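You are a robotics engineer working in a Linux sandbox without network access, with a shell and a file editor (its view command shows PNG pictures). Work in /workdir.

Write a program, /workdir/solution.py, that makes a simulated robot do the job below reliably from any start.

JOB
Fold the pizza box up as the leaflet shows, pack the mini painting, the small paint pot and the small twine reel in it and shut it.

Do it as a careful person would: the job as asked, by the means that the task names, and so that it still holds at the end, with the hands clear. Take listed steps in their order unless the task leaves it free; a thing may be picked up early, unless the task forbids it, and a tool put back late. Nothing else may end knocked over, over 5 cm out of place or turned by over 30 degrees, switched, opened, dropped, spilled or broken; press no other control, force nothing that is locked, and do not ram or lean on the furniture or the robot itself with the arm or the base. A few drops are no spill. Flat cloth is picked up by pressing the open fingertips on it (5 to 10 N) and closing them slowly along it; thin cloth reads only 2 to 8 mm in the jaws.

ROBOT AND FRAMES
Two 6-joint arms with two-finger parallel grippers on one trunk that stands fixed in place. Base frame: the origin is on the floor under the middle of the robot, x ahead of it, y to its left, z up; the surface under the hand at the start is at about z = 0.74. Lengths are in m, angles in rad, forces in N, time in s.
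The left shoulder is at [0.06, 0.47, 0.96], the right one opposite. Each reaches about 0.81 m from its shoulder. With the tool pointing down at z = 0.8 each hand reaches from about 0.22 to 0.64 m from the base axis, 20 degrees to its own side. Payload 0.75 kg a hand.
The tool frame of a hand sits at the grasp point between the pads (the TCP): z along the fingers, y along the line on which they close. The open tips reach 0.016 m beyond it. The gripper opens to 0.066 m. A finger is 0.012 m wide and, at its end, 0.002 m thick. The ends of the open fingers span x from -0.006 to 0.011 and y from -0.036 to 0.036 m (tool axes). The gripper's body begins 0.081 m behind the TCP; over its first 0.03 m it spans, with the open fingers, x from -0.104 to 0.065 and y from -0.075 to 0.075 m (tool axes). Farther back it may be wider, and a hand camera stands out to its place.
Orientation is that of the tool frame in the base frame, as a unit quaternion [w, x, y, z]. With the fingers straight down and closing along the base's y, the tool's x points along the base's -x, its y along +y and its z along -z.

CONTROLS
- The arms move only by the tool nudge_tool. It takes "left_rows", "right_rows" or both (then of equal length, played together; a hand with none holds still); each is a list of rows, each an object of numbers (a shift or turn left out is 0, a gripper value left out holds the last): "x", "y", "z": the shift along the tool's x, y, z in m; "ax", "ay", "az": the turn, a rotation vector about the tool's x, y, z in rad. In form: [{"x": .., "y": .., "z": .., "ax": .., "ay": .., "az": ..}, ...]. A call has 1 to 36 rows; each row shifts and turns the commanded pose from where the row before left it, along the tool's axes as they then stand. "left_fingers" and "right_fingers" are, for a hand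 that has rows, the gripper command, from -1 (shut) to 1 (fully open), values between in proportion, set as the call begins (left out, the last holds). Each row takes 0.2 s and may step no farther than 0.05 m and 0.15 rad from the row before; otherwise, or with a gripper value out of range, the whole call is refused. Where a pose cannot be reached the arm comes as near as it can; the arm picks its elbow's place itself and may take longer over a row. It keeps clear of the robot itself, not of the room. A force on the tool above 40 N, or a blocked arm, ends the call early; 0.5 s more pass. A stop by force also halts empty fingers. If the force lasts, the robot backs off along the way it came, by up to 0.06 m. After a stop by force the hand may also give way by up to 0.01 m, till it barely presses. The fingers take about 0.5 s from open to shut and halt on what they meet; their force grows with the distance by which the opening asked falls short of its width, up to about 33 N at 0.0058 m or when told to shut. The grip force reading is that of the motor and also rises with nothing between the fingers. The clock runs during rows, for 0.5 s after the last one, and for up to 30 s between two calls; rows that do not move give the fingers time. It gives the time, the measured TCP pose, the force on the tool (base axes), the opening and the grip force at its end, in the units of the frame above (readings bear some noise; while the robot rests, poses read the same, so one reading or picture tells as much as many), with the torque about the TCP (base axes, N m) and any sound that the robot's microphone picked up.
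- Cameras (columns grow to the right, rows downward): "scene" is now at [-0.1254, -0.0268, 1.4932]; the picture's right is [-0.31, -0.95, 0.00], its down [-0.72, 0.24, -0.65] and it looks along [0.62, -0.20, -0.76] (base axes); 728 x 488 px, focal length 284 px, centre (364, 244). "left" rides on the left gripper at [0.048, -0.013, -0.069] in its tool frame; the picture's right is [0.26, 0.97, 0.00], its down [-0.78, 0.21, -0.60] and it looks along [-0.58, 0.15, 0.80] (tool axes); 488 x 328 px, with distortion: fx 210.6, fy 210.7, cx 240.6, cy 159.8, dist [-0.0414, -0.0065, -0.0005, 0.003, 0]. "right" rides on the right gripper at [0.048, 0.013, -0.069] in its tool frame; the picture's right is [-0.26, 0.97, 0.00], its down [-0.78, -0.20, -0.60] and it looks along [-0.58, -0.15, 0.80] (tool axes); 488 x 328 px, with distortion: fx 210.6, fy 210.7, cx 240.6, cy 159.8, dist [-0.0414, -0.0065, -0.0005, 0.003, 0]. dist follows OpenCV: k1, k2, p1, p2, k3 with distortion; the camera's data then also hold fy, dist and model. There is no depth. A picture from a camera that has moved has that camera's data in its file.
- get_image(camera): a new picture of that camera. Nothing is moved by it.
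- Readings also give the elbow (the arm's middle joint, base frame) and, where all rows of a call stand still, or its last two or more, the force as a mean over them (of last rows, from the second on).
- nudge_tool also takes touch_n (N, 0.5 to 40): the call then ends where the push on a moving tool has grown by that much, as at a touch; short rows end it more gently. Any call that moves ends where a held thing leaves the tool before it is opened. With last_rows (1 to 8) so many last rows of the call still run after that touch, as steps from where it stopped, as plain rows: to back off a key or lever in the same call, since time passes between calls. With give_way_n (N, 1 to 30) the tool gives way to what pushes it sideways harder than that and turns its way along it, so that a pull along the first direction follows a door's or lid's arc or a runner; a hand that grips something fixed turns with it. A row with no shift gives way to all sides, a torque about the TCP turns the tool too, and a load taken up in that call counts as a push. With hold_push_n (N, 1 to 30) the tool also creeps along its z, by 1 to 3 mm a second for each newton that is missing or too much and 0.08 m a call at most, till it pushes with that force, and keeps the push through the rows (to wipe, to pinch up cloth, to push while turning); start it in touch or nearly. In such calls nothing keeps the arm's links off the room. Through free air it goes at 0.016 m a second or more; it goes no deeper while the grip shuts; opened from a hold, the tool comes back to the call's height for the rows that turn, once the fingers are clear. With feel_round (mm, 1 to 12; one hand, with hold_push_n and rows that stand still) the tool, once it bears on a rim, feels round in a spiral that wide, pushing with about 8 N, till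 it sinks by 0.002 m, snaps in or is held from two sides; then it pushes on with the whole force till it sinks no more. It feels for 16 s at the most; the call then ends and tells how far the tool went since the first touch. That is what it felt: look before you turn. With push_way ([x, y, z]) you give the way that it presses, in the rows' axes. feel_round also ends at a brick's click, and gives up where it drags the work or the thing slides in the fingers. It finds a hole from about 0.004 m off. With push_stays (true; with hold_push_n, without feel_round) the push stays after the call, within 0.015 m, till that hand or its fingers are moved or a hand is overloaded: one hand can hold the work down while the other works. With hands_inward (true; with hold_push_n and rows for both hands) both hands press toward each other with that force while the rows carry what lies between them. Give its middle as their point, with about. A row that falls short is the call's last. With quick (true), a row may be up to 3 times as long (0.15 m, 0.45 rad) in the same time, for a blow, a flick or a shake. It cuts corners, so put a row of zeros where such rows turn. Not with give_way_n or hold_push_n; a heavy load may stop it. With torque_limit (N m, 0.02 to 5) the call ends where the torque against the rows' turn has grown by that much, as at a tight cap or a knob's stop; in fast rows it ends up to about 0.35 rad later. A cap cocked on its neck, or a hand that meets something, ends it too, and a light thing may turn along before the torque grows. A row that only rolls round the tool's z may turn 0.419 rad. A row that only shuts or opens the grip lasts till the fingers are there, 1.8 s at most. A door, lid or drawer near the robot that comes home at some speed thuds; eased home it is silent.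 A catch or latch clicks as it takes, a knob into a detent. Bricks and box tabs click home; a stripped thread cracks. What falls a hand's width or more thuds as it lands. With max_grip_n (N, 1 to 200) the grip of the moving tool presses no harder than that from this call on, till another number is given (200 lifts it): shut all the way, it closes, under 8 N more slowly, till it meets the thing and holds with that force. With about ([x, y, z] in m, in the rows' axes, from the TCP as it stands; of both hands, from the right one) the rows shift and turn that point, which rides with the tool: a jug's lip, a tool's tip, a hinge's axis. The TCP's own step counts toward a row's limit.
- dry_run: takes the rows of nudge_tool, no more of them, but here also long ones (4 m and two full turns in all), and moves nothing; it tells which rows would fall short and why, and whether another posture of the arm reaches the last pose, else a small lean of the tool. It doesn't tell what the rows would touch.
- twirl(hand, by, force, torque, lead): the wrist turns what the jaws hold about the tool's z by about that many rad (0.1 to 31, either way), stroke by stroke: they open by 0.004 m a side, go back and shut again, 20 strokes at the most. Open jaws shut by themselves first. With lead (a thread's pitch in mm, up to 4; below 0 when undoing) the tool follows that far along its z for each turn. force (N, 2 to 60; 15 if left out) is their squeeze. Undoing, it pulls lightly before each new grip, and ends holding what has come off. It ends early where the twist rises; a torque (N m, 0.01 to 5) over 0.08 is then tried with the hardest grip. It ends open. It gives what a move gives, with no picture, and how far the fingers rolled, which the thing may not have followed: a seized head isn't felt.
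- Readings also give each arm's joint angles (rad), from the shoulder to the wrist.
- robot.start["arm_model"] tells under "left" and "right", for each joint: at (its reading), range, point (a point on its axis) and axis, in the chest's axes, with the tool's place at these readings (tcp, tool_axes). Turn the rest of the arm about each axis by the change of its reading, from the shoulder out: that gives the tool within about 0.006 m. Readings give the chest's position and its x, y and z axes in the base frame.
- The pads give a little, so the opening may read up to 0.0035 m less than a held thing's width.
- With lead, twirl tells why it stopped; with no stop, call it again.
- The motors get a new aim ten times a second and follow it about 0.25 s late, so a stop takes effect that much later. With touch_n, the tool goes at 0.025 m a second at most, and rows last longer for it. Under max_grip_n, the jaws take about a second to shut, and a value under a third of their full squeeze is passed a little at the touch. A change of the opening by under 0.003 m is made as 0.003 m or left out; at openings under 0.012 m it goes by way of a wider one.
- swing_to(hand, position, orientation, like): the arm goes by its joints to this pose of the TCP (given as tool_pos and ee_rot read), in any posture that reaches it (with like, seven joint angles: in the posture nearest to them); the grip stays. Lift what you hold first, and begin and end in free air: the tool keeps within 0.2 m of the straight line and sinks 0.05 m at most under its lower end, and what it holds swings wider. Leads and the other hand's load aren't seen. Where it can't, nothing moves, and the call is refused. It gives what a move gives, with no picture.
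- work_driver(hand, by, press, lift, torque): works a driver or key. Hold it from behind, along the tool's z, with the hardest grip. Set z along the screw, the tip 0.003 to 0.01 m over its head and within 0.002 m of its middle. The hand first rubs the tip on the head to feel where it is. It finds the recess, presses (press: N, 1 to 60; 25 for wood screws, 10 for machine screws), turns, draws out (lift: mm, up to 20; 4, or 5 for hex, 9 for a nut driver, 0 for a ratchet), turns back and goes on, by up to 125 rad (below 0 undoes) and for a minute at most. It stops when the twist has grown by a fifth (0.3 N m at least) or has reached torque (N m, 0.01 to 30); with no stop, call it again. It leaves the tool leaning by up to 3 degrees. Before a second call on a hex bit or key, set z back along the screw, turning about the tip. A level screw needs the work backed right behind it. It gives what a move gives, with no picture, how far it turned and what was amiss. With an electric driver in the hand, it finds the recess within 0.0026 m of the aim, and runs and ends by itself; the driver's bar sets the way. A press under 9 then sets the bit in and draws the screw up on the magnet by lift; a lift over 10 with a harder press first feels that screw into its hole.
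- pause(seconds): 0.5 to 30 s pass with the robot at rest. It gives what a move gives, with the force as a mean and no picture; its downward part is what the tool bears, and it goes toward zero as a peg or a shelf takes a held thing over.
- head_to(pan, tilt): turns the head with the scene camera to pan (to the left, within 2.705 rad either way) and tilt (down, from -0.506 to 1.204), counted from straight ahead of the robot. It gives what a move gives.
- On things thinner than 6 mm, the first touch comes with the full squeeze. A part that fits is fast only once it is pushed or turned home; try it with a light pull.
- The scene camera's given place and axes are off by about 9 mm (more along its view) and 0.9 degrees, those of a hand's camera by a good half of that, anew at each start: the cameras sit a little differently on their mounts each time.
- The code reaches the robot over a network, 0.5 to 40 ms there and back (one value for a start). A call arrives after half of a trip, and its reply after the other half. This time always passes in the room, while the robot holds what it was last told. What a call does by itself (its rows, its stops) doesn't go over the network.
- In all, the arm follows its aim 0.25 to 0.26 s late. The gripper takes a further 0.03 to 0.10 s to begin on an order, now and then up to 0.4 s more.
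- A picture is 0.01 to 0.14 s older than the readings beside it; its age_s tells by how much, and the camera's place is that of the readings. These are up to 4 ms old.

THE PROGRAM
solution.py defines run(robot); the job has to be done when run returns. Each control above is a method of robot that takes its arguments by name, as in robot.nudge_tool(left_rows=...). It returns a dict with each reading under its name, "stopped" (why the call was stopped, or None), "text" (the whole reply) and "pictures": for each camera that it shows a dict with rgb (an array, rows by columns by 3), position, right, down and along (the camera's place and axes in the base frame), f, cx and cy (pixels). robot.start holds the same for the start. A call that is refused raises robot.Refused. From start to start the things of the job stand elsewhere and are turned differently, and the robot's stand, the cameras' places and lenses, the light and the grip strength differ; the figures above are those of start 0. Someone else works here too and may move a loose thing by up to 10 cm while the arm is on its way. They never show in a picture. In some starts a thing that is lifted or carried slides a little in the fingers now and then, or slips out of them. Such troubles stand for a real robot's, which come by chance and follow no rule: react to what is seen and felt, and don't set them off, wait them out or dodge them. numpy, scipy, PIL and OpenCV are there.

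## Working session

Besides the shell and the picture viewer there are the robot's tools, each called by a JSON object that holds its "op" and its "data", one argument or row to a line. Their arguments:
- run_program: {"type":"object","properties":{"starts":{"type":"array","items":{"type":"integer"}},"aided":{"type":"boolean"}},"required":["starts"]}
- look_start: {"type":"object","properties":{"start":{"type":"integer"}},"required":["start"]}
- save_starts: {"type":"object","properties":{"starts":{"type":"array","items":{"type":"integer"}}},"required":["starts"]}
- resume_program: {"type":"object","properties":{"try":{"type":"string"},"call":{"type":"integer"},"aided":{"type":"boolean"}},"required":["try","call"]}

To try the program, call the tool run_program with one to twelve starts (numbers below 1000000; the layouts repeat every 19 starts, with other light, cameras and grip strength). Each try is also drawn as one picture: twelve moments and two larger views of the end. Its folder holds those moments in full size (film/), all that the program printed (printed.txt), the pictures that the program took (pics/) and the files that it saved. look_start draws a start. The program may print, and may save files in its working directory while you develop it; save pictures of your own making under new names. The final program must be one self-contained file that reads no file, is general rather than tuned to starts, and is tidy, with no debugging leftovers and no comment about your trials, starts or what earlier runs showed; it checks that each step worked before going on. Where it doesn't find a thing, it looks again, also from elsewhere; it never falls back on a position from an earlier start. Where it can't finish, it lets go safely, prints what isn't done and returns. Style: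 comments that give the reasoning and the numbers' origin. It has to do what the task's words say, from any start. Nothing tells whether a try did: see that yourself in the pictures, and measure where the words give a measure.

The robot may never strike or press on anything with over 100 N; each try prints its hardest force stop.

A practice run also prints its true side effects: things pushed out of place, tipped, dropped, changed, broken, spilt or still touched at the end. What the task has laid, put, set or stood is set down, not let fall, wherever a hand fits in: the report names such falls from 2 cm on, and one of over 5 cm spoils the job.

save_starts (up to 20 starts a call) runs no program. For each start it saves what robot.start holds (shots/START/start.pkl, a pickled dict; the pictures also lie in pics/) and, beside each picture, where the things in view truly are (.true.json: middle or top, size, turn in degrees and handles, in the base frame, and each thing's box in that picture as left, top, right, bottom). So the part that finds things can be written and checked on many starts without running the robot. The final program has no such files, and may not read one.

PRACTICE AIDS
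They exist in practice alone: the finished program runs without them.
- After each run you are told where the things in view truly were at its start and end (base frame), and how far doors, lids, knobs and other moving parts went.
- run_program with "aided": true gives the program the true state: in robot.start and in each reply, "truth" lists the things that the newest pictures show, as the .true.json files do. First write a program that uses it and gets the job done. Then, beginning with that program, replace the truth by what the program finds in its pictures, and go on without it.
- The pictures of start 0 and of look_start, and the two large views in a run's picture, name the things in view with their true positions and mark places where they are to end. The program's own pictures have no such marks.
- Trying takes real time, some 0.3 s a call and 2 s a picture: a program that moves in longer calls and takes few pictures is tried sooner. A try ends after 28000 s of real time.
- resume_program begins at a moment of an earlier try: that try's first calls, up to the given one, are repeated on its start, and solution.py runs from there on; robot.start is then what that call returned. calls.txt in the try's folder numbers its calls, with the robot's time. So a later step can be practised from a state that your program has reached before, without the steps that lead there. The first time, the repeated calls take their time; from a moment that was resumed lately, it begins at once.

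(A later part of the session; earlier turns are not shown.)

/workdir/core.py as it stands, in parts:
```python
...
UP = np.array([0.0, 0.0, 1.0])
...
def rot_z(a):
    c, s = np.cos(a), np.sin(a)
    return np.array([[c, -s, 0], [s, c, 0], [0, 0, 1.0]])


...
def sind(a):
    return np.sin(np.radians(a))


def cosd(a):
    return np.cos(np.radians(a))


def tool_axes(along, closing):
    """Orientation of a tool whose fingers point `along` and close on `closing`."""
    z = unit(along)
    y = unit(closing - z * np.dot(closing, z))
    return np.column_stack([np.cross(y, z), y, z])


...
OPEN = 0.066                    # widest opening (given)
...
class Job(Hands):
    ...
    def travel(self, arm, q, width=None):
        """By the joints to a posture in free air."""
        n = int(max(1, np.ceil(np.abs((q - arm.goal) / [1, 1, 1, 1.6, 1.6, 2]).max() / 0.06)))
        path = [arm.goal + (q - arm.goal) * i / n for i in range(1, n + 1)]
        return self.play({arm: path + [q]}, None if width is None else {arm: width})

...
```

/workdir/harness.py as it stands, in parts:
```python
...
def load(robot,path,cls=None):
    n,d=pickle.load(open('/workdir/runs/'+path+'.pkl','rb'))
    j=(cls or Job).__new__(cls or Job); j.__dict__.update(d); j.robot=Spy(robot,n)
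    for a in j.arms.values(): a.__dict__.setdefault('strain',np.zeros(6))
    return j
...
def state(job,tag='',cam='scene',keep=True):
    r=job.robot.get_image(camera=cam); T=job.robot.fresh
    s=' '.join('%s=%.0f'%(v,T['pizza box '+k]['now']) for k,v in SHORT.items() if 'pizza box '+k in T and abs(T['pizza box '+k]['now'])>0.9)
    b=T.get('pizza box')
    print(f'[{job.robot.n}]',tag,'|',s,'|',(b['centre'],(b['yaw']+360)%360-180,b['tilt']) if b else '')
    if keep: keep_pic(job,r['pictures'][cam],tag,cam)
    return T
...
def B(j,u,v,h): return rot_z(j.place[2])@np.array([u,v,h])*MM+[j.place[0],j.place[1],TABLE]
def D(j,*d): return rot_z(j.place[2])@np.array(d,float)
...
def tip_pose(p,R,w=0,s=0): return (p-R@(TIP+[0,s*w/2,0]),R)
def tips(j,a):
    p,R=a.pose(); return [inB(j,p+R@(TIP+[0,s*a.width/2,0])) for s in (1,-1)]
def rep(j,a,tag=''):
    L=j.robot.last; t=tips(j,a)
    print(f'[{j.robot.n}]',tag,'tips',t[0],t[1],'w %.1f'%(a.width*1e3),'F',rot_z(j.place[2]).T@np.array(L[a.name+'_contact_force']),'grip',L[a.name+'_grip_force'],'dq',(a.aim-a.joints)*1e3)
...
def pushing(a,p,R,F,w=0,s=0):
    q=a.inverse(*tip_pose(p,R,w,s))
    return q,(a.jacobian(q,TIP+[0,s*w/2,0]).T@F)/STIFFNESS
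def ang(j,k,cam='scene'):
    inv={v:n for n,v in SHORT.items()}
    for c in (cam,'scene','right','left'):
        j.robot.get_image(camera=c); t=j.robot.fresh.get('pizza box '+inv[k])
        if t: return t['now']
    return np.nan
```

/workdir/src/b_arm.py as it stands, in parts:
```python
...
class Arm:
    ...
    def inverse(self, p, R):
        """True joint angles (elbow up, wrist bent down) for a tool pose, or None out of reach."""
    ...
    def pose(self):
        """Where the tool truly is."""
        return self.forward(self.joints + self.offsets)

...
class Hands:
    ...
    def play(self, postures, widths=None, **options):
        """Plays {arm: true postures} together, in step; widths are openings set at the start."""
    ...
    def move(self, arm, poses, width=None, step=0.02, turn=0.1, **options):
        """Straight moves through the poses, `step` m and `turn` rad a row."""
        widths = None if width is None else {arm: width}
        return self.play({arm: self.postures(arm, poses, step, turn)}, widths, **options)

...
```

View /workdir/start0/pics/000_scene.png

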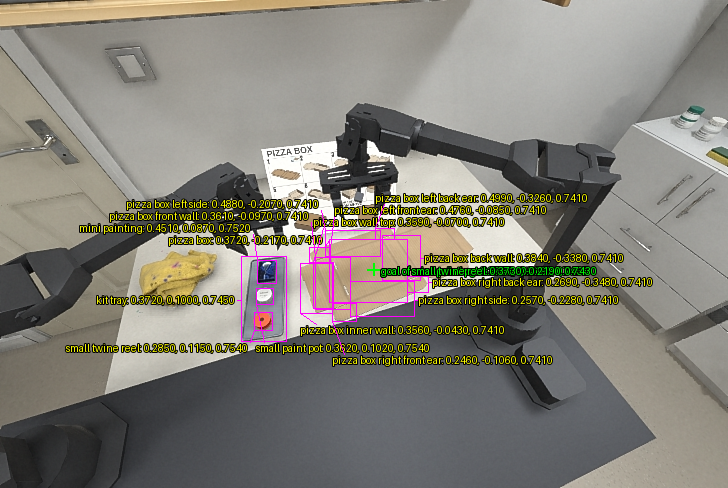

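```bash
cd /workdir; ls -la tmp | head -80; cat runs/024_start12/printed.txt; cat runs/024_start12/calls.txt | tail -5; ls runs/024_start12
```

```text
total 6984
drwxr-xr-x 2 agent agent    4096 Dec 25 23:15 .
drwxr-xr-x 9 agent agent    4096 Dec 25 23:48 ..
-rw-r--r-- 1 agent agent 1001053 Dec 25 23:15 005_start12.pkl
-rw-r--r-- 1 agent agent   52091 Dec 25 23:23 a.png
-rw-r--r-- 1 agent agent 4125277 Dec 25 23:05 all.png
-rw-r--r-- 1 agent agent  654929 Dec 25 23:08 b.png
-rw-r--r-- 1 agent agent    4857 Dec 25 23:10 fit.pkl
-rw-r--r-- 1 agent agent 1291126 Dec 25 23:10 mosaic.png
[62] free | fBE=19 | ([0.369, -0.108, 0.742], -15.0, 0)
pushed 24.3 rest 20.8
pushed 48.9 rest 24.6
pushed 74.3 rest 35.1
pushed 93.1 rest 45.0
pushed 107.9 rest 52.7
pushed 124.2 rest 61.7
pushed 148.0 rest 74.4
pushed 157.5 rest 80.5
later 80.4
[102] t175 | fBE=80 | ([0.376, -0.108, 0.741], -11.0, 0)
98 156.9 s nudge_tool
99 157.0 s get_image
100 187.5 s pause
101 187.6 s get_image
102 187.6 s get_image
calls.txt
film
film.png
pics
printed.txt
sheet.png
solution.py
```

```bash
cd /workdir; python3 -c "
import json
t=json.load(open('shots/12/pics/000_scene.true.json'))
for x in t: print(x)
"
```

```text
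time_s
things
```

```bash
cd /workdir; python3 -c "
import json
t=json.load(open('shots/12/pics/000_scene.true.json'))
for x in t['things']: print(x)
"
```

```text
{'name': 'pizza box', 'centre': [0.368, -0.109, 0.741], 'size': [0.183, 0.193, 0.003], 'yaw': 165.0, 'tilt': 0, 'foot_top_z': [0.74, 0.743], 'box': [394, 225, 481, 302]}
{'name': 'mini painting', 'centre': [0.455, 0.193, 0.752], 'size': [0.05, 0.07, 0.017], 'yaw': -92.0, 'tilt': 0, 'foot_top_z': [0.744, 0.761], 'box': [327, 209, 349, 232]}
{'name': 'pizza box inside', 'top': [0.367, -0.11, 0.743], 'size': [0.156, 0.156], 'yaw': 165.0}
{'name': 'small paint pot', 'centre': [0.365, 0.197, 0.754], 'size': [0.045, 0.045, 0.021], 'yaw': -92.0, 'tilt': 0, 'foot_top_z': [0.744, 0.765], 'box': [322, 236, 338, 253]}
{'name': 'small twine reel', 'centre': [0.288, 0.199, 0.754], 'size': [0.044, 0.044, 0.02], 'yaw': -92.0, 'tilt': 0, 'foot_top_z': [0.744, 0.764], 'box': [314, 259, 331, 277]}
{'name': 'pizza box right side', 'centre': [0.256, -0.079, 0.741], 'moves': 'turns', 'axis': [0.25, 0.97, 0.0], 'pivot': [0.279, -0.086, 0.741], 'now': 0.0, 'shut_open': [90.0, 0.0], 'box': [389, 275, 464, 314]}
{'name': 'pizza box right front ear', 'centre': [0.287, 0.039, 0.741], 'handles': [[0.297, 0.06, 0.741]], 'moves': 'turns', 'axis': [0.97, -0.25, 0.0], 'pivot': [0.279, 0.011, 0.741], 'now': -0.0, 'shut_open': [90.0, 0.0], 'box': [369, 269, 395, 290]}
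{'name': 'pizza box front wall', 'centre': [0.399, 0.008, 0.741], 'moves': 'turns', 'axis': [0.97, -0.25, 0.0], 'pivot': [0.392, -0.015, 0.741], 'now': -0.0, 'shut_open': [90.0, 0.0], 'box': [377, 220, 416, 275]}
{'name': 'pizza box right back ear', 'centre': [0.226, -0.196, 0.741], 'handles': [[0.224, -0.217, 0.741]], 'moves': 'turns', 'axis': [-0.97, 0.25, 0.0], 'pivot': [0.232, -0.169, 0.741], 'now': 0.0, 'shut_open': [90.0, 0.0], 'box': [461, 303, 486, 318]}
{'name': 'pizza box wall top', 'centre': [0.406, 0.034, 0.741], 'moves': 'turns', 'axis': [0.97, -0.25, 0.0], 'pivot': [0.405, 0.031, 0.741], 'now': -0.0, 'shut_open': [90.0, 0.0], 'box': [376, 221, 400, 268]}
{'name': 'pizza box inner wall', 'centre': [0.412, 0.06, 0.741], 'handles': [[0.416, 0.076, 0.741]], 'moves': 'turns', 'axis': [0.97, -0.25, 0.0], 'pivot': [0.406, 0.038, 0.741], 'now': 0.0, 'shut_open': [90.0, 0.0], 'box': [361, 216, 399, 267]}
{'name': 'pizza box back wall', 'centre': [0.337, -0.226, 0.741], 'moves': 'turns', 'axis': [-0.97, 0.25, 0.0], 'pivot': [0.343, -0.202, 0.741], 'now': -0.0, 'shut_open': [90.0, 0.0], 'box': [465, 247, 499, 310]}
{'name': 'pizza box left side', 'centre': [0.48, -0.138, 0.741], 'moves': 'turns', 'axis': [-0.25, -0.97, 0.0], 'pivot': [0.456, -0.132, 0.741], 'now': 0.0, 'shut_open': [90.0, 0.0], 'box': [417, 221, 484, 247]}
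{'name': 'pizza box left front ear', 'centre': [0.511, -0.02, 0.741], 'handles': [[0.507, 0.005, 0.741]], 'moves': 'turns', 'axis': [0.97, -0.25, 0.0], 'pivot': [0.504, -0.048, 0.741], 'now': -0.0, 'shut_open': [90.0, 0.0]}
{'name': 'pizza box left back ear', 'centre': [0.449, -0.255, 0.741], 'handles': [[0.434, -0.272, 0.741]], 'moves': 'turns', 'axis': [-0.97, 0.25, 0.0], 'pivot': [0.456, -0.229, 0.741], 'now': 0.0, 'shut_open': [90.0, 0.0], 'box': [480, 235, 502, 253]}
{'name': 'kit tray', 'centre': [0.375, 0.196, 0.745], 'size': [0.11, 0.27, 0.011], 'yaw': -92.0, 'tilt': 0, 'foot_top_z': [0.74, 0.751], 'box': [299, 205, 359, 288]}
```

View /workdir/tmp/mosaic.png

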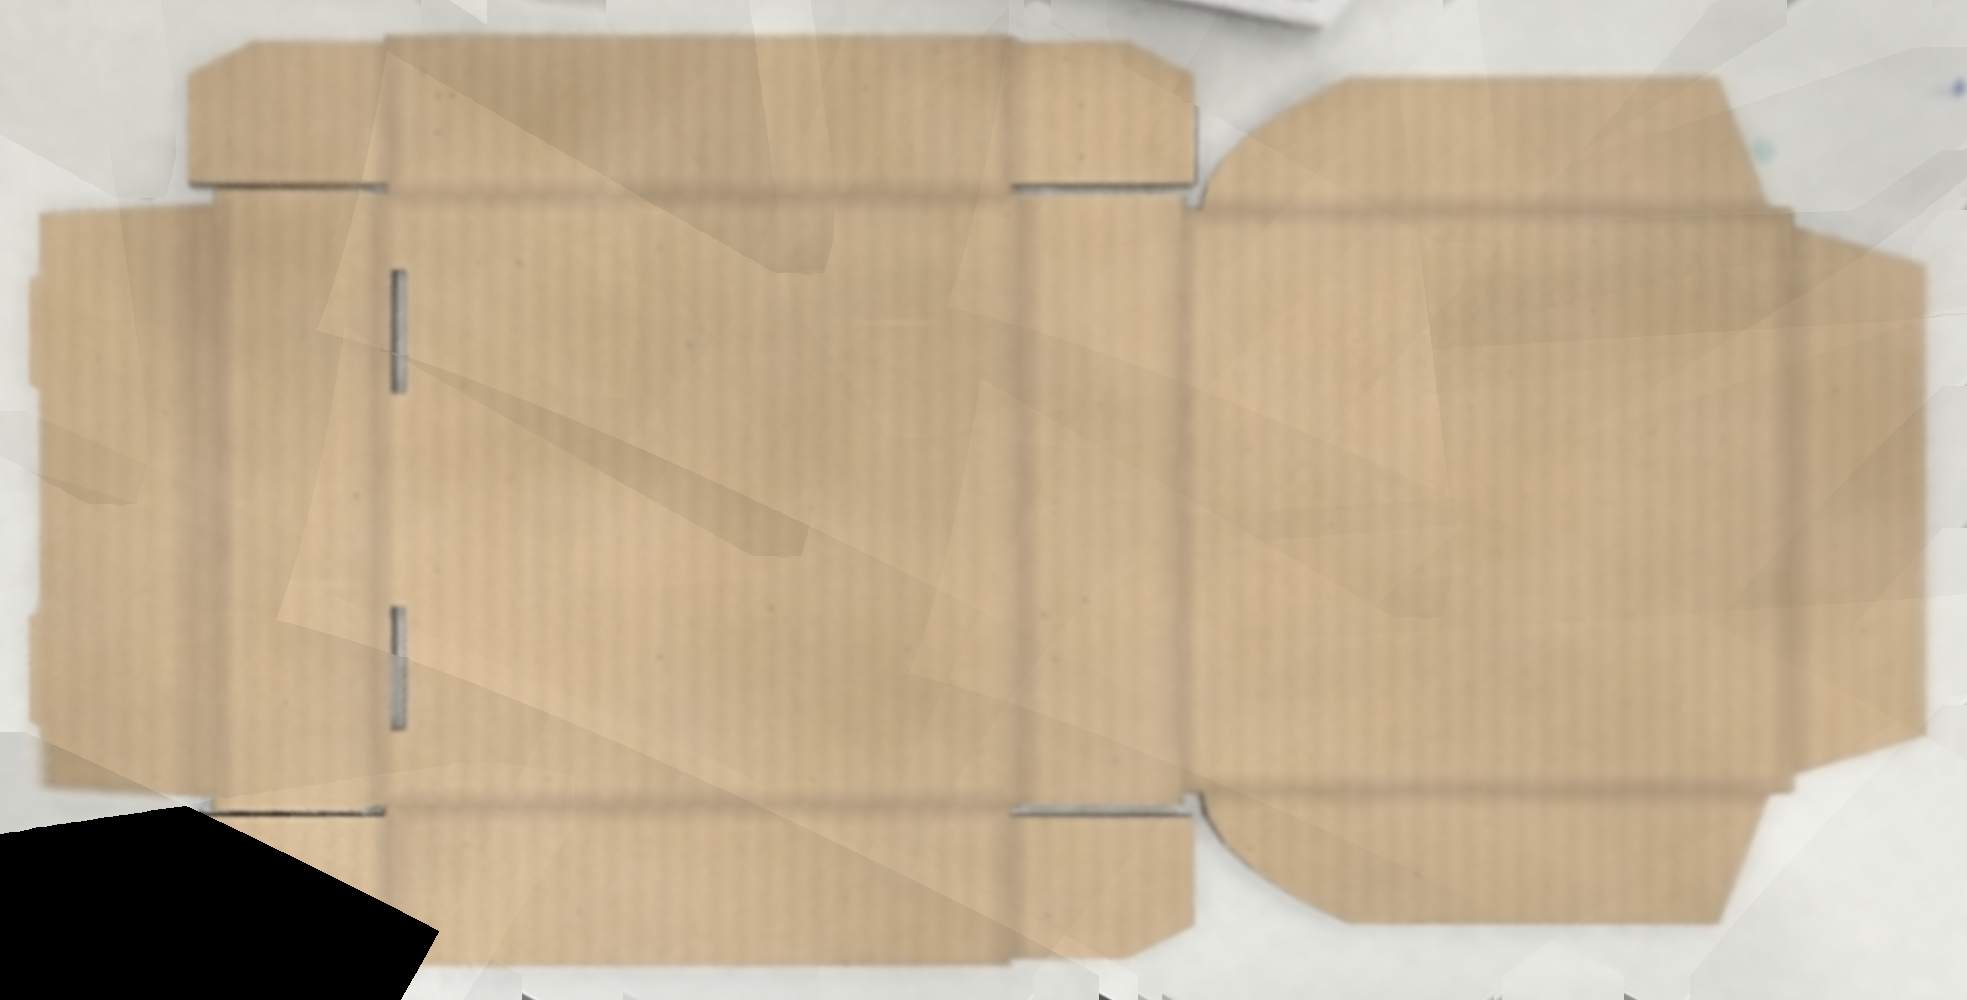

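```bash
cd /workdir; cat > solution.py <<'E'
import sys; sys.path.insert(0,'/workdir')
from harness import *
def run(robot):
    j=load(robot,'021_start12/ck_up'); a=j.arms['right']; l=j.arms['left']
    R=tool_axes(D(j,0,0,-1),D(j,0,1,0))
    j.play({a:[a.goal]*2},{a:OPEN},max_grip_n=200)
    j.move(a,[(a.pose()[0]+UP*0.06,a.pose()[1]),tip_pose(B(j,112,-175,80),R)])
    Rl=tool_axes(D(j,0,-sind(40),-cosd(40)),D(j,1,0,0))
    j.travel(l,l.inverse(*tip_pose(B(j,20,75,50),Rl)),OPEN)
    j.move(l,[tip_pose(B(j,20,75,8),Rl)],step=0.01)
    j.play({l:[pushing(l,B(j,20,75,6.1),Rl,-UP*f) for f in (0,4,8,12,16,20)]})
    R1=tool_axes(D(j,0,sind(25),-cosd(25)),D(j,0,1,0))
    out={}
    for u in (75,112):
        j.move(a,[tip_pose(B(j,u,-160,60),R1)],width=0)
        j.move(a,[tip_pose(B(j,u,-160,6),R1)])
        for s in range(15,170,15):
            j.move(a,[tip_pose(B(j,u,-92.9-20*cosd(s)-4*sind(s),4+20*sind(s)-4*cosd(s)),R1)],step=0.015)
            F=rot_z(j.place[2]).T@np.array(j.robot.last['right_contact_force'])
            out[u,s]=(F,tips(j,a)[0],ang(j,'fBE','right') if u>100 else 0)
        j.move(a,[tip_pose(B(j,u,-70,70),R1)])
    for s in range(15,170,15):
        print(s,out[112,s][2],'dF',out[112,s][0]-out[75,s][0],'F',out[112,s][0],'dp',out[112,s][1]-out[75,s][1],'p',out[112,s][1])
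    state(j,'end','right')
E
```

```text
(no output)
```

{"op": "resume_program", "data": {
  "try": "021_start12",
  "call": 59,
  "aided": true
}}

```text
start 12: the program ran to its end; ended at 139 s after 45 calls; force stops 0; side effects: kit box is still touched; picture: runs/025_start12/film.png
truly, at the start (base frame, m): pizza box middle [0.368, -0.109, 0.741], turned 165.0 degrees; mini painting middle [0.455, 0.193, 0.752], turned -92.0 degrees; pizza box inside top [0.367, -0.11, 0.743], turned 165.0 degrees; small paint pot middle [0.365, 0.197, 0.754], turned -92.0 degrees; small twine reel middle [0.288, 0.199, 0.754], turned -92.0 degrees; pizza box right side middle [0.256, -0.079, 0.741], turned to 0.0 degrees (shut 90.0, open 0.0); pizza box right front ear middle [0.287, 0.039, 0.741], turned to -0.0 degrees (shut 90.0, open 0.0); pizza box front wall middle [0.399, 0.008, 0.741], turned to -0.0 degrees (shut 90.0, open 0.0); pizza box right back ear middle [0.226, -0.196, 0.741], turned to 0.0 degrees (shut 90.0, open 0.0); pizza box wall top middle [0.406, 0.034, 0.741], turned to -0.0 degrees (shut 90.0, open 0.0); pizza box inner wall middle [0.412, 0.06, 0.741], turned to 0.0 degrees (shut 90.0, open 0.0); pizza box back wall middle [0.337, -0.226, 0.741], turned to -0.0 degrees (shut 90.0, open 0.0); pizza box left side middle [0.48, -0.138, 0.741], turned to 0.0 degrees (shut 90.0, open 0.0); pizza box left front ear middle [0.511, -0.02, 0.741], turned to -0.0 degrees (shut 90.0, open 0.0); pizza box left back ear middle [0.449, -0.255, 0.741], turned to 0.0 degrees (shut 90.0, open 0.0); kit tray middle [0.375, 0.196, 0.745], turned -92.0 degrees
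truly, at the end (base frame, m): pizza box middle [0.376, -0.107, 0.741], turned 169.0 degrees; mini painting middle [0.455, 0.193, 0.752], turned -92.0 degrees; pizza box inside top [0.375, -0.109, 0.743], turned 169.0 degrees; small paint pot middle [0.365, 0.197, 0.754], turned -92.0 degrees; small twine reel middle [0.288, 0.199, 0.754], turned -92.0 degrees; pizza box front wall middle [0.399, 0.012, 0.742], turned to 0.1 degrees (shut 90.0, open 0.0); pizza box left back ear middle [0.468, -0.235, 0.765], turned to 58.5 degrees (shut 90.0, open 0.0); pizza box wall top middle [0.404, 0.038, 0.742], turned to -0.0 degrees (shut 90.0, open 0.0); pizza box inner wall middle [0.41, 0.065, 0.742], turned to -0.0 degrees (shut 90.0, open 0.0); pizza box left front ear middle [0.513, -0.009, 0.742], turned to 0.1 degrees (shut 90.0, open 0.0); pizza box left side middle [0.489, -0.129, 0.742], turned to 0.1 degrees (shut 90.0, open 0.0); pizza box back wall middle [0.352, -0.225, 0.741], turned to 0.0 degrees (shut 90.0, open 0.0); pizza box right front ear middle [0.286, 0.036, 0.742], turned to 0.0 degrees (shut 90.0, open 0.0); pizza box right side middle [0.262, -0.084, 0.742], turned to 0.1 degrees (shut 90.0, open 0.0); pizza box left lid wing middle [0.433, -0.362, 0.742], turned to 0.0 degrees (shut 90.0, open 0.0); pizza box lid middle [0.33, -0.339, 0.742], turned to -0.0 degrees (shut 90.0, open 0.0)
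truly, parts that move: pizza box right side turns from 90 (shut) to 0 (open) degrees: 0 at the start, 0 to 0.1 on the way, 0.1 at the end; pizza box right front ear turns from 90 (shut) to 0 (open) degrees: -0 at the start, -0 to -0 on the way, 0 at the end; pizza box front wall turns from 90 (shut) to 0 (open) degrees: -0 at the start, -0 to 0.2 on the way, 0.1 at the end; pizza box right back ear turns from 90 (shut) to 0 (open) degrees: 0 at the start, 0 to 0.1 on the way, 0.1 at the end; pizza box wall top turns from 90 (shut) to 0 (open) degrees: -0 at the start, -0 to -0 on the way, -0 at the end; pizza box inner wall turns from 90 (shut) to 0 (open) degrees: 0 at the start, 0 to 0 on the way, -0 at the end; pizza box back wall turns from 90 (shut) to 0 (open) degrees: -0 at the start, -0 to 0.1 on the way, 0 at the end; pizza box left side turns from 90 (shut) to 0 (open) degrees: 0 at the start, -0.2 to 0.1 on the way, 0.1 at the end
15 15.7 dF [ -2.  -13.3   4. ] F [ -5.3 -17.2   6.8] dp [ 50.6 -23.3  -3.1] p [ 126.6 -137.4    2.5]
30 20.9 dF [ -2.1 -13.3   4.6] F [ -1.6 -13.8  -1.3] dp [ 49.9 -21.8  -3.4] p [ 127.3 -135.5    7.1]
45 30.1 dF [ -2.9 -13.6   6.7] F [ -2.9 -14.1   1. ] dp [ 50.9 -21.4  -0.4] p [ 127.3 -131.6   15.2]
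60 39.0 dF [ -3.7 -14.6  10.3] F [ -4.4 -14.4   4.6] dp [ 51.8 -19.8   3.2] p [ 127.5 -127.    22.3]
75 48.7 dF [ -2.2 -12.3  14.3] F [ -3.5 -13.3   8.5] dp [ 53.5 -17.8   6.7] p [ 128.6 -120.    28.6]
90 72.7 dF [-1.8 -2.   0.8] F [-6.3 -6.4  2.1] dp [39.2 -2.8  0.6] p [114.1 -99.9  24.3]
105 79.5 dF [-1.6 -1.1  0.8] F [-6.7 -5.4  3. ] dp [38.4 -1.5 -0.4] p [113.4 -93.2  23.7]
120 85.0 dF [ 0.3 -0.8  1.1] F [-4.9 -5.3  2.7] dp [37.1 -0.7 -1.3] p [113.  -88.   22.9]
135 89.9 dF [-1.4 -1.2 -0.2] F [-5.2 -5.5  3.4] dp [40.  -1.9 -0.3] p [114.5 -85.2  20.1]
150 105.2 dF [-0.4 -0.9  1.1] F [-4.8 -5.7  3.7] dp [39.5 -0.8 -0.3] p [115.2 -80.6  17.6]
165 117.9 dF [ 0.4 -1.7  1.3] F [-4.3 -5.8  5. ] dp [40.3 -2.2 -0.3] p [115.9 -78.7  13.2]
[104] end | fBE=59 | ([0.376, -0.107, 0.741], -11.0, 0)
```

```bash
cd /workdir; for r in 019 020 021; do echo == $r; cat runs/${r}_start12/solution.py | tail -n +3; cat runs/${r}_start12/printed.txt | cut -c1-220; done
```

```text
== 019
def run(robot):
    j=load(robot,'008_start12/ck_cal'); a=j.arms['right']; l=j.arms['left']
    observe(j,l,B(j,60,200,70),B(j,125,0,10))
    def R_(t): return tool_axes(D(j,sind(t),0,-cosd(t)),D(j,-1,0,0))   # -y finger is the outer (far) one
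    R=R_(-3.0); w=0.060; ua=83; N=26
    j.travel(a,a.inverse(*tip_pose(B(j,ua,0,60),R,w,1)),w)
    j.move(a,[tip_pose(B(j,ua,0,8),R,w,1)],step=0.01); rep(j,a,'above')
    j.play({a:[pushing(a,B(j,ua,0,3),R,-UP*f,w,1) for f in np.linspace(0,N,6)]}); rep(j,a,'down')
    j.play({a:[pushing(a,B(j,ua,0,3),R,-UP*N,w,1)]*5},{a:0},max_grip_n=16); rep(j,a,'closed')
    state(j,'closed','left')
    ua=tips(j,a)[0][0]; w=a.width
    for t in (1,5,9,13,17,21,25,30,35,40):
        j.play({a:[pushing(a,B(j,ua,0,3),R_(t),-UP*N,w,1)]}); rep(j,a,'t%d'%t)
        state(j,'t%d'%t,'left')
        if a.width<0.04: return
    save(j,'up')
    state(j,'t','right')
[37] above tips [83.7  0.8  8.3] [143.8   1.2   5.6] w 60.1 F [0.6 2.2 2.3] grip 0.0 dq [-0.5 -8.6  6.9  4.6 -5.3 -1.6]
[38] down tips [83.6  0.3  3.2] [143.3   0.7   0.5] w 59.8 F [-3.7 -4.5 33.5] grip 0.0 dq [  0.2  42.   23.8  -6.5 -13.6  -0.3]
   [39] STOPPED stopped in row 1 (right hand): the force on the tool passed its limit at 40 N (the readings are from after the stop); the commanded pose is now the measured one
[39] closed tips [84.9  0.6  3.3] [141.    1.1   0.6] w 56.1 F [3.8 5.1 5. ] grip 3.6 dq [0. 0. 0. 0. 0. 0.]
[40] closed |  | ([0.369, -0.109, 0.741], -15.0, 0)
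[41] t1 tips [84.8  0.4  3.5] [143.4   0.6   5. ] w 58.6 F [ 7.1  8.6 10.3] grip 0.0 dq [ 1.4 13.4 23.4 -2.3 -4.5  3.1]
[42] t1 |  | ([0.369, -0.109, 0.741], -15.0, 0)
[43] t5 tips [84.7  0.2  3.4] [143.1  -0.2   8.7] w 58.6 F [ 6.1 10.2  9.1] grip 0.1 dq [ 2.2 10.3 30.4  0.2 -8.6 -6.5]
[44] t5 |  | ([0.369, -0.109, 0.741], -15.0, 0)
[45] t9 tips [84.5  0.2  3.4] [142.1  -0.3  12.5] w 58.3 F [ 7.8 10.2 10.4] grip 0.1 dq [  3.1   8.7  35.3  -0.6 -10.7  -4.4]
[46] t9 |  | ([0.369, -0.109, 0.741], -15.0, 0)
[47] t13 tips [84.5 -0.2  3.7] [141.3  -1.2  16.8] w 58.3 F [ 7.  10.4  9. ] grip 0.0 dq [ 4.5 12.  31.4  0.5 -5.  -9.9]
[48] t13 |  | ([0.369, -0.109, 0.741], -15.0, 0)
[49] t17 tips [84.2 -0.5  3.8] [139.7  -1.3  20.8] w 58.0 F [ 5.9 11.1  9.2] grip 0.0 dq [ 4.  15.7 25.4  4.9  2.1 -8. ]
[50] t17 |  | ([0.368, -0.11, 0.741], -15.0, 0)
[51] t21 tips [84.2 -0.5  3.8] [138.3  -1.3  24.6] w 58.0 F [ 5.3 10.8 10.3] grip 0.1 dq [ 3.9 15.7 26.4  7.9  0.7 -8.2]
[52] t21 |  | ([0.368, -0.11, 0.741], -15.0, 0)
[53] t25 tips [84.1 -0.4  4. ] [136.7  -1.5  28.4] w 58.0 F [ 5.8 10.1 10.5] grip 0.0 dq [ 3.5 14.3 30.9  8.1 -8.4 -9.1]
[54] t25 |  | ([0.368, -0.11, 0.741], -15.0, 0)
[55] t30 tips [84.1 -0.6  4.2] [134.1  -1.8  32.9] w 57.7 F [ 4.   7.6 10.6] grip 0.1 dq [ 5.5 19.9 21.4 11.7 -2.3 -9.7]
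[56] t30 |  | ([0.368, -0.11, 0.741], -15.0, 0)
[57] t35 tips [84.2 -0.5  4.4] [131.7  -1.   37.2] w 57.7 F [ 1.1  0.5 15.4] grip 0.0 dq [ 7.1 21.8 20.  13.  -5.7  6.3]
[58] t35 |  | ([0.368, -0.11, 0.741], -15.0, 0)
[59] t40 tips [84.1 -0.1  4.4] [128.1   0.2  40.6] w 57.0 F [-2.2 -2.5 25.3] grip 0.0 dq [ 6.1 48.8 22.3 14.6 -9.6 21. ]
[60] t40 |  | ([0.368, -0.11, 0.741], -15.0, 0)
CHECKPOINT up call 60
[61] t |  | ([0.368, -0.11, 0.741], -15.0, 0)
== 020
def run(robot):
    j=load(robot,'008_start12/ck_cal'); a=j.arms['right']; l=j.arms['left']
    observe(j,l,B(j,60,200,70),B(j,125,0,10))
    def R_(t): return tool_axes(D(j,sind(t),0,-cosd(t)),D(j,-1,0,0))   # -y finger is the outer (far) one
    R=R_(-2.3); w=0.060; ua=83; N=22
    j.travel(a,a.inverse(*tip_pose(B(j,ua,0,60),R,w,1)),w)
    j.move(a,[tip_pose(B(j,ua,0,8),R,w,1)],step=0.01); rep(j,a,'above')
    j.play({a:[pushing(a,B(j,ua,0,3),R,-UP*f,w,1) for f in np.linspace(0,N,6)]}); rep(j,a,'down')
    j.play({a:[pushing(a,B(j,ua,0,3),R,-UP*N,w,1)]*5},{a:0},max_grip_n=16); rep(j,a,'closed')
    state(j,'closed','left')
    ua=tips(j,a)[0][0]; w=a.width
    for t in (1,5,9,13,17,21,25,30,35,40):
        j.play({a:[pushing(a,B(j,ua,0,3),R_(t),-UP*N,w,1)]}); rep(j,a,'t%d'%t)
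        state(j,'t%d'%t,'left')
        if a.width<0.04: return
    save(j,'up')
    state(j,'t','right')
[37] above tips [83.8  1.1  7.6] [143.8   1.4   5.5] w 60.1 F [0.7 2.2 2.2] grip 0.0 dq [ -0.2 -13.7  14.2   3.2 -11.1  -2.7]
[38] down tips [83.6  0.7  3.2] [143.7   1.1   1.3] w 60.1 F [ 1.4  1.9 28.9] grip 0.6 dq [ -0.2  33.3  23.2  -3.9 -12.1  -1.2]
[39] closed tips [84.   0.8  3.1] [139.4   1.4   0.9] w 55.5 F [-4.6 -4.4 30.9] grip 14.6 dq [ -1.4  31.9  24.8  -8.9 -18.1   1.8]
[40] closed |  | ([0.368, -0.109, 0.741], -15.0, 0)
[41] t1 tips [84.1  0.7  3.2] [139.3   1.3   4.4] w 55.2 F [ 4.1  5.6 16.8] grip 13.2 dq [ -0.2   1.6  27.   -3.5 -12.5   9.1]
[42] t1 | fS=4 | ([0.368, -0.109, 0.741], -15.0, 0)
[43] t5 tips [83.8  0.8  3.2] [138.8   1.4   8. ] w 55.2 F [ 4.4  7.  15.6] grip 16.7 dq [  0.3   0.2  30.8  -3.7 -12.2  11.7]
[44] t5 | fS=9 | ([0.368, -0.109, 0.741], -15.0, 0)
[45] t9 tips [91.3  0.7  3.6] [116.4   1.    7.4] w 25.4 F [-2.8 -3.5 15.6] grip 0.1 dq [-10.7   3.9  17.2  -1.3  -8.6   1.1]
[46] t9 |  | ([0.371, -0.109, 0.741], -15.0, 0)
== 021
def run(robot):
    j=load(robot,'008_start12/ck_cal'); a=j.arms['right']; l=j.arms['left']
    def R_(t): return tool_axes(D(j,0,-sind(t),-cosd(t)),D(j,0,1,0))   # -y finger is the outer one
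    R=R_(-2.0); w=0.066; va=-86; N=20; u=116
    A=B(j,u,va,3)
    j.travel(a,a.inverse(*tip_pose(A+UP*0.06,R,w,1)),w)
    j.move(a,[tip_pose(A+UP*0.005,R,w,1)],step=0.01); rep(j,a,'above')
    j.play({a:[pushing(a,A,R,-UP*f,w,1) for f in np.linspace(0,N,6)]}); rep(j,a,'down')
    j.play({a:[pushing(a,A,R,-UP*N,w,1)]*5},{a:0},max_grip_n=10); rep(j,a,'closed')
    state(j,'closed','right')
    A=B(j,*tips(j,a)[0][:2],3); w=a.width
    for t in (1,5,9,13,17,21,25,30,35,40):
        j.play({a:[pushing(a,A,R_(t),-UP*N,w,1)]}); rep(j,a,'t%d'%t)
        state(j,'t%d'%t,'right')
        if a.width<0.04: return
    save(j,'up')
    j.play({a:[a.goal]*2},{a:OPEN},max_grip_n=200)
    j.move(a,[(a.pose()[0]+UP*0.08,R_(30))])
    state(j,'t','right');state(j,'t','scene')
[36] above tips [116.  -85.    7.6] [ 116.5 -150.9    5.6] w 66.0 F [1.7 2.  2.2] grip 0.1 dq [-2.1 -7.6  6.1  5.8 -6.  -6.6]
[37] down tips [115.8 -85.7   3. ] [ 115.9 -151.7    0.8] w 66.0 F [ 4.5  4.9 20.6] grip 0.3 dq [ 1.5 26.4 24.7 -8.6 10.1 -3.3]
[38] closed tips [115.5 -86.3   2.8] [ 115.5 -148.8    0.6] w 62.6 F [ 3.9  5.1 22.1] grip 8.9 dq [-0.9 25.9 24.7 -8.6 13.1 -8.3]
[39] closed |  | ([0.367, -0.109, 0.742], -15.0, 0)
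[40] t1 tips [115.5 -86.4   3. ] [ 115.4 -148.7    4. ] w 62.3 F [-2.9 -2.1 21.6] grip 9.0 dq [ 1.8 29.4  3.  -5.9 16.5 -0.2]
[41] t1 | fBE=4 | ([0.367, -0.109, 0.742], -15.0, 0)
[42] t5 tips [115.6 -86.5   3.1] [ 115.5 -148.2    8.5] w 62.0 F [-4.9 -4.6 22.3] grip 8.8 dq [ 3.9 25.7 10.3 -9.7  1.8  6.4]
[43] t5 | fBE=8 | ([0.367, -0.109, 0.742], -15.0, 0)
[44] t9 tips [115.7 -86.6   3.2] [ 115.6 -147.5   13.1] w 61.7 F [-5.2 -4.8 23.1] grip 9.4 dq [ 2.7 23.  15.  -5.  -9.9  4.2]
[45] t9 | fBE=13 | ([0.367, -0.109, 0.742], -15.0, 0)
[46] t13 tips [115.8 -86.4   3.3] [ 115.7 -146.6   16.8] w 61.7 F [-6.9 -7.8 24.8] grip 7.9 dq [ 5.2 27.3  5.9 -8.1 -2.   8.3]
[47] t13 | fBE=17 | ([0.367, -0.109, 0.742], -15.0, 0)
[48] t17 tips [115.9 -86.3   3.6] [ 115.7 -145.1   21.2] w 61.4 F [-6.1 -6.4 23. ] grip 8.1 dq [ 3.6 29.4  2.3 -2.  -3.8  4.2]
[49] t17 | fBE=22 | ([0.367, -0.109, 0.742], -15.0, 0)
[50] t21 tips [115.9 -86.6   3.7] [ 115.9 -143.5   25.2] w 60.8 F [-6.3 -8.9 24. ] grip 8.6 dq [ 3.  29.1  1.6  1.8 -9.5  4.1]
[51] t21 | fBE=26 | ([0.367, -0.109, 0.742], -15.0, 0)
[52] t25 tips [116.2 -86.4   3.9] [ 116.2 -141.4   28.9] w 60.5 F [ -8.9 -10.1  26.7] grip 9.5 dq [  3.9  30.1  -0.2   2.3 -12.    5.8]
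[53] t25 | fBE=31 | ([0.367, -0.109, 0.742], -15.0, 0)
[54] t30 tips [116.3 -86.3   3.8] [ 116.3 -138.3   33.4] w 59.8 F [-10.1 -11.4  26.1] grip 8.8 dq [  3.7  26.3   4.9   4.3 -23.8   7.9]
[55] t30 | fBE=36 | ([0.367, -0.109, 0.742], -15.0, 0)
[56] t35 tips [116.5 -87.1   4.2] [ 116.4 -135.4   37.4] w 58.6 F [-11.5 -14.5  28.3] grip 8.3 dq [  4.8  27.5   1.6   5.8 -28.1   6.2]
[57] t35 | fBE=42 | ([0.367, -0.109, 0.742], -15.0, 0)
[58] t40 tips [116.6 -86.8   4.6] [ 116.6 -131.5   41.6] w 58.0 F [-10.  -11.7  30.2] grip 8.4 dq [  3.3  25.2   4.8  10.6 -37.1   1.1]
[59] t40 | fBE=47 | ([0.367, -0.109, 0.742], -15.0, 0)
CHECKPOINT up call 59
[62] t | fBE=19 | ([0.369, -0.108, 0.742], -14.0, 0)
[63] t | fBE=19 | ([0.369, -0.108, 0.742], -14.0, 0)
```

```bash
cd /workdir; cat > solution.py <<'E'
import sys; sys.path.insert(0,'/workdir')
from harness import *
def run(robot):
    j=load(robot,'008_start12/ck_cal'); a=j.arms['right']; l=j.arms['left']
    def R_(t): return tool_axes(D(j,sind(t),0,-cosd(t)),D(j,-1,0,0))   # -y finger is the outer (far) one
    for name,G,N,t0,steps in (('fine',11,22,-2.6,[[t] for t in (0,2,4,5,6,7,8,9,10,11,12,14,16,20,25)]),('quick',11,22,-2.6,[[5,12,20,28]])):
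        R=R_(t0); w=0.062; ua=83
        j.travel(a,a.inverse(*tip_pose(B(j,ua,0,60),R,w,1)),w)
        j.move(a,[tip_pose(B(j,ua,0,8),R,w,1)],step=0.01,max_grip_n=200)
        j.play({a:[pushing(a,B(j,ua,0,3),R,-UP*f,w,1) for f in np.linspace(0,N,6)]}); rep(j,a,'down')
        j.play({a:[pushing(a,B(j,ua,0,3),R,-UP*N,w,1)]*5},{a:0},max_grip_n=G); rep(j,a,'closed')
        ua=tips(j,a)[0][0]; w=a.width
        for ts in steps:
            j.play({a:[pushing(a,B(j,ua,0,3),R_(t),-UP*N,w,1) for t in ts]}); rep(j,a,'t%d'%ts[-1])
            print('    ',ang(j,'fS','right'))
            if a.width<0.045: break
        j.play({a:[a.goal]*2},{a:OPEN},max_grip_n=200)
        j.move(a,[(a.pose()[0]+UP*0.06,a.pose()[1])]); state(j,name,'right')
E
```

```text
(no output)
```

{"op": "resume_program", "data": {
  "try": "008_start12",
  "call": 34,
  "aided": true
}}

```text
start 12: the program ran to its end; ended at 117 s after 32 calls; force stops 0; side effects: none; picture: runs/026_start12/film.png
truly, at the start (base frame, m): pizza box middle [0.368, -0.109, 0.741], turned 165.0 degrees; mini painting middle [0.455, 0.193, 0.752], turned -92.0 degrees; pizza box inside top [0.367, -0.11, 0.743], turned 165.0 degrees; small paint pot middle [0.365, 0.197, 0.754], turned -92.0 degrees; small twine reel middle [0.288, 0.199, 0.754], turned -92.0 degrees; pizza box right side middle [0.256, -0.079, 0.741], turned to 0.0 degrees (shut 90.0, open 0.0); pizza box right front ear middle [0.287, 0.039, 0.741], turned to -0.0 degrees (shut 90.0, open 0.0); pizza box front wall middle [0.399, 0.008, 0.741], turned to -0.0 degrees (shut 90.0, open 0.0); pizza box right back ear middle [0.226, -0.196, 0.741], turned to 0.0 degrees (shut 90.0, open 0.0); pizza box wall top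 middle [0.406, 0.034, 0.741], turned to -0.0 degrees (shut 90.0, open 0.0); pizza box inner wall middle [0.412, 0.06, 0.741], turned to 0.0 degrees (shut 90.0, open 0.0); pizza box back wall middle [0.337, -0.226, 0.741], turned to -0.0 degrees (shut 90.0, open 0.0); pizza box left side middle [0.48, -0.138, 0.741], turned to 0.0 degrees (shut 90.0, open 0.0); pizza box left front ear middle [0.511, -0.02, 0.741], turned to -0.0 degrees (shut 90.0, open 0.0); pizza box left back ear middle [0.449, -0.255, 0.741], turned to 0.0 degrees (shut 90.0, open 0.0); kit tray middle [0.375, 0.196, 0.745], turned -92.0 degrees
truly, at the end (base frame, m): pizza box middle [0.366, -0.111, 0.741], turned 165.0 degrees; mini painting middle [0.455, 0.193, 0.752], turned -92.0 degrees; pizza box inside top [0.365, -0.112, 0.743], turned 165.0 degrees; small paint pot middle [0.365, 0.197, 0.754], turned -92.0 degrees; small twine reel middle [0.288, 0.199, 0.754], turned -92.0 degrees; pizza box left side middle [0.477, -0.141, 0.742], turned to 0.2 degrees (shut 90.0, open 0.0); pizza box left front ear middle [0.509, -0.022, 0.742], turned to 0.0 degrees (shut 90.0, open 0.0); pizza box left back ear middle [0.446, -0.257, 0.742], turned to 0.3 degrees (shut 90.0, open 0.0); box leaflet middle [0.643, -0.112, 0.873], turned -87.0 degrees; pizza box front wall middle [0.397, 0.006, 0.742], turned to 0.2 degrees (shut 90.0, open 0.0); pizza box back wall middle [0.334, -0.227, 0.742], turned to 0.0 degrees (shut 90.0, open 0.0); pizza box wall top middle [0.404, 0.033, 0.742], turned to -0.0 degrees (shut 90.0, open 0.0); pizza box inner wall middle [0.411, 0.059, 0.742], turned to -0.0 degrees (shut 90.0, open 0.0); pizza box right side middle [0.254, -0.08, 0.741], turned to -0.0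 degrees (shut 90.0, open 0.0); pizza box left lid wing middle [0.406, -0.369, 0.742], turned to 0.0 degrees (shut 90.0, open 0.0); pizza box right front ear middle [0.286, 0.038, 0.742], turned to 0.0 degrees (shut 90.0, open 0.0)
truly, parts that move: pizza box right side turns from 90 (shut) to 0 (open) degrees: 0 at the start, 0 to 0 on the way, -0 at the end; pizza box right front ear turns from 90 (shut) to 0 (open) degrees: -0 at the start, -0 to -0 on the way, 0 at the end; pizza box front wall turns from 90 (shut) to 0 (open) degrees: -0 at the start, -0 to 0.2 on the way, 0.2 at the end; pizza box right back ear turns from 90 (shut) to 0 (open) degrees: 0 at the start, 0 to 0 on the way, 0 at the end; pizza box wall top turns from 90 (shut) to 0 (open) degrees: -0 at the start, -0 to -0 on the way, -0 at the end; pizza box inner wall turns from 90 (shut) to 0 (open) degrees: 0 at the start, 0 to 0 on the way, -0 at the end; pizza box back wall turns from 90 (shut) to 0 (open) degrees: -0 at the start, -0 to 0.1 on the way, 0 at the end; pizza box left side turns from 90 (shut) to 0 (open) degrees: 0 at the start, 0 to 12.6 on the way, 0.2 at the end
[37] down tips [83.1 -0.2  3. ] [145.6   0.7   0.4] w 62.6 F [ 2.7  3.4 32.5] grip 1.8 dq [  0.5  31.   26.3  -5.  -19.1   6. ]
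[38] closed tips [83.5  0.2  2.9] [139.8   1.    0.3] w 56.4 F [-2.4 -1.4 32.3] grip 8.7 dq [ -2.5  31.6  24.7  -9.  -23.1   6. ]
[39] t0 tips [83.2 -0.1  3.3] [139.3   0.9   3.7] w 56.1 F [ 4.6  6.2 16. ] grip 10.3 dq [-0.3  7.1 16.4 -4.2 -5.5 14.5]
     3.8
[41] t2 tips [83.4  0.1  3.3] [139.4   0.8   5.5] w 56.1 F [ 4.7  5.9 16.4] grip 9.1 dq [-0.2  4.9 21.1 -2.4 -7.5 12.3]
     6.1
[43] t4 tips [83.4  0.   3. ] [139.3   1.    7. ] w 56.1 F [ 4.8  6.7 15.5] grip 8.7 dq [ 1.3  2.4 25.6 -5.5 -9.3 18.6]
     8.2
[45] t5 tips [83.6  0.1  3.3] [139.2   1.    8.1] w 55.8 F [ 4.   6.8 15.4] grip 8.7 dq [  1.7   2.1  27.4  -5.8 -10.2  18.7]
     9.2
[47] t6 tips [83.5  0.2  3.5] [139.    1.1   9.3] w 55.8 F [ 5.2  8.3 15.4] grip 8.8 dq [ 0.9  2.8 26.9 -3.6 -8.8 18.5]
     10.4
[49] t7 tips [83.4 -0.1  3.4] [138.8   0.7  10.3] w 55.8 F [ 6.1  8.4 14. ] grip 10.1 dq [ 0.7  4.9 22.7 -1.  -4.1 15. ]
     11.8
[51] t8 tips [83.4 -0.1  3.4] [138.7   0.6  11.2] w 55.8 F [ 5.5  8.3 15.5] grip 8.8 dq [ 1.7  5.3 22.1 -2.9 -2.  15.2]
     12.6
[53] t9 tips [85.4  0.1  3.4] [125.    0.5   9.4] w 40.0 F [-0.1  2.4 14.1] grip 0.0 dq [-7.3  5.4 17.4 -3.3 -8.6  5.1]
     0.1
[57] fine |  | ([0.366, -0.11, 0.741], -15.0, 0)
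[60] down tips [84.3 -1.3  3.2] [146.2  -1.2   0.6] w 62.0 F [ 2.9  4.1 29.4] grip 0.1 dq [ -0.6  33.7  21.5  -7.  -17.1  -1. ]
[61] closed tips [84.6 -1.3  3. ] [138.1  -1.    0.4] w 53.6 F [-7.  -8.3 30.2] grip 9.5 dq [ -5.8  35.   18.   -9.  -23.1  -1. ]
[62] t28 tips [86.5 -1.4  4.1] [117.2  -1.2  20.1] w 34.7 F [ 0.6  1.5 12.3] grip 0.0 dq [-5.7  6.3 10.7  8.5 -0.5 -0.3]
     0.1
[66] quick |  | ([0.366, -0.111, 0.741], -15.0, 0)
```

```bash
cd /workdir; cat > solution.py <<'E'
import sys; sys.path.insert(0,'/workdir')
from harness import *
def line(j,a,tag):
    L=j.robot.last; t=tips(j,a)
    return '%s A %s B %s w %.1f Fz %.0f grip %.1f'%(tag,t[0][[0,2]],t[1][[0,2]],a.width*1e3,L['right_contact_force'][2],L['right_grip_force'])
def run(robot):
    j=load(robot,'008_start12/ck_cal'); a=j.arms['right']; l=j.arms['left']
    def R_(t): return tool_axes(D(j,sind(t),0,-cosd(t)),D(j,-1,0,0))   # -y finger is the outer (far) one
    for G,N in ((8,22),(13,30),(17,34),(21,38)):
        t0=-2.6; R=R_(t0); w=0.066; ua=78
        j.travel(a,a.inverse(*tip_pose(B(j,ua,0,60),R,w,1)),w)
        j.move(a,[tip_pose(B(j,ua,0,8),R,w,1)],step=0.01,max_grip_n=200)
        j.play({a:[pushing(a,B(j,ua,0,3),R,-UP*f,w,1) for f in np.linspace(0,20,6)]})
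        j.play({a:[pushing(a,B(j,ua,0,3),R,-UP*20,w,1)]*5},{a:0},max_grip_n=9); print('G',G,'N',N,line(j,a,'closed'))
        ua=tips(j,a)[0][0]; w=a.width; log=[]
        for t in (0,2,4,6,7,8,9,10,11,12,14,16,18,21,25,30):
            if not j.play({a:[pushing(a,B(j,ua,0,3),R_(t),-UP*N,w,1)]},{a:0},max_grip_n=G if t>=2 else 9): break
            log.append(line(j,a,'t%d'%t)); log[-1]+=' wall %.1f'%ang(j,'fS','right')
            if a.width<0.05: break
        print('\n'.join(log[-4:] if len(log)<12 else log))
        j.play({a:[a.goal]*2},{a:OPEN},max_grip_n=200)
        j.move(a,[(a.pose()[0]+UP*0.06,a.pose()[1])]); T=state(j,'free','right')
        if ang(j,'fS','right')>3: break
E
```

```text
(no output)
```

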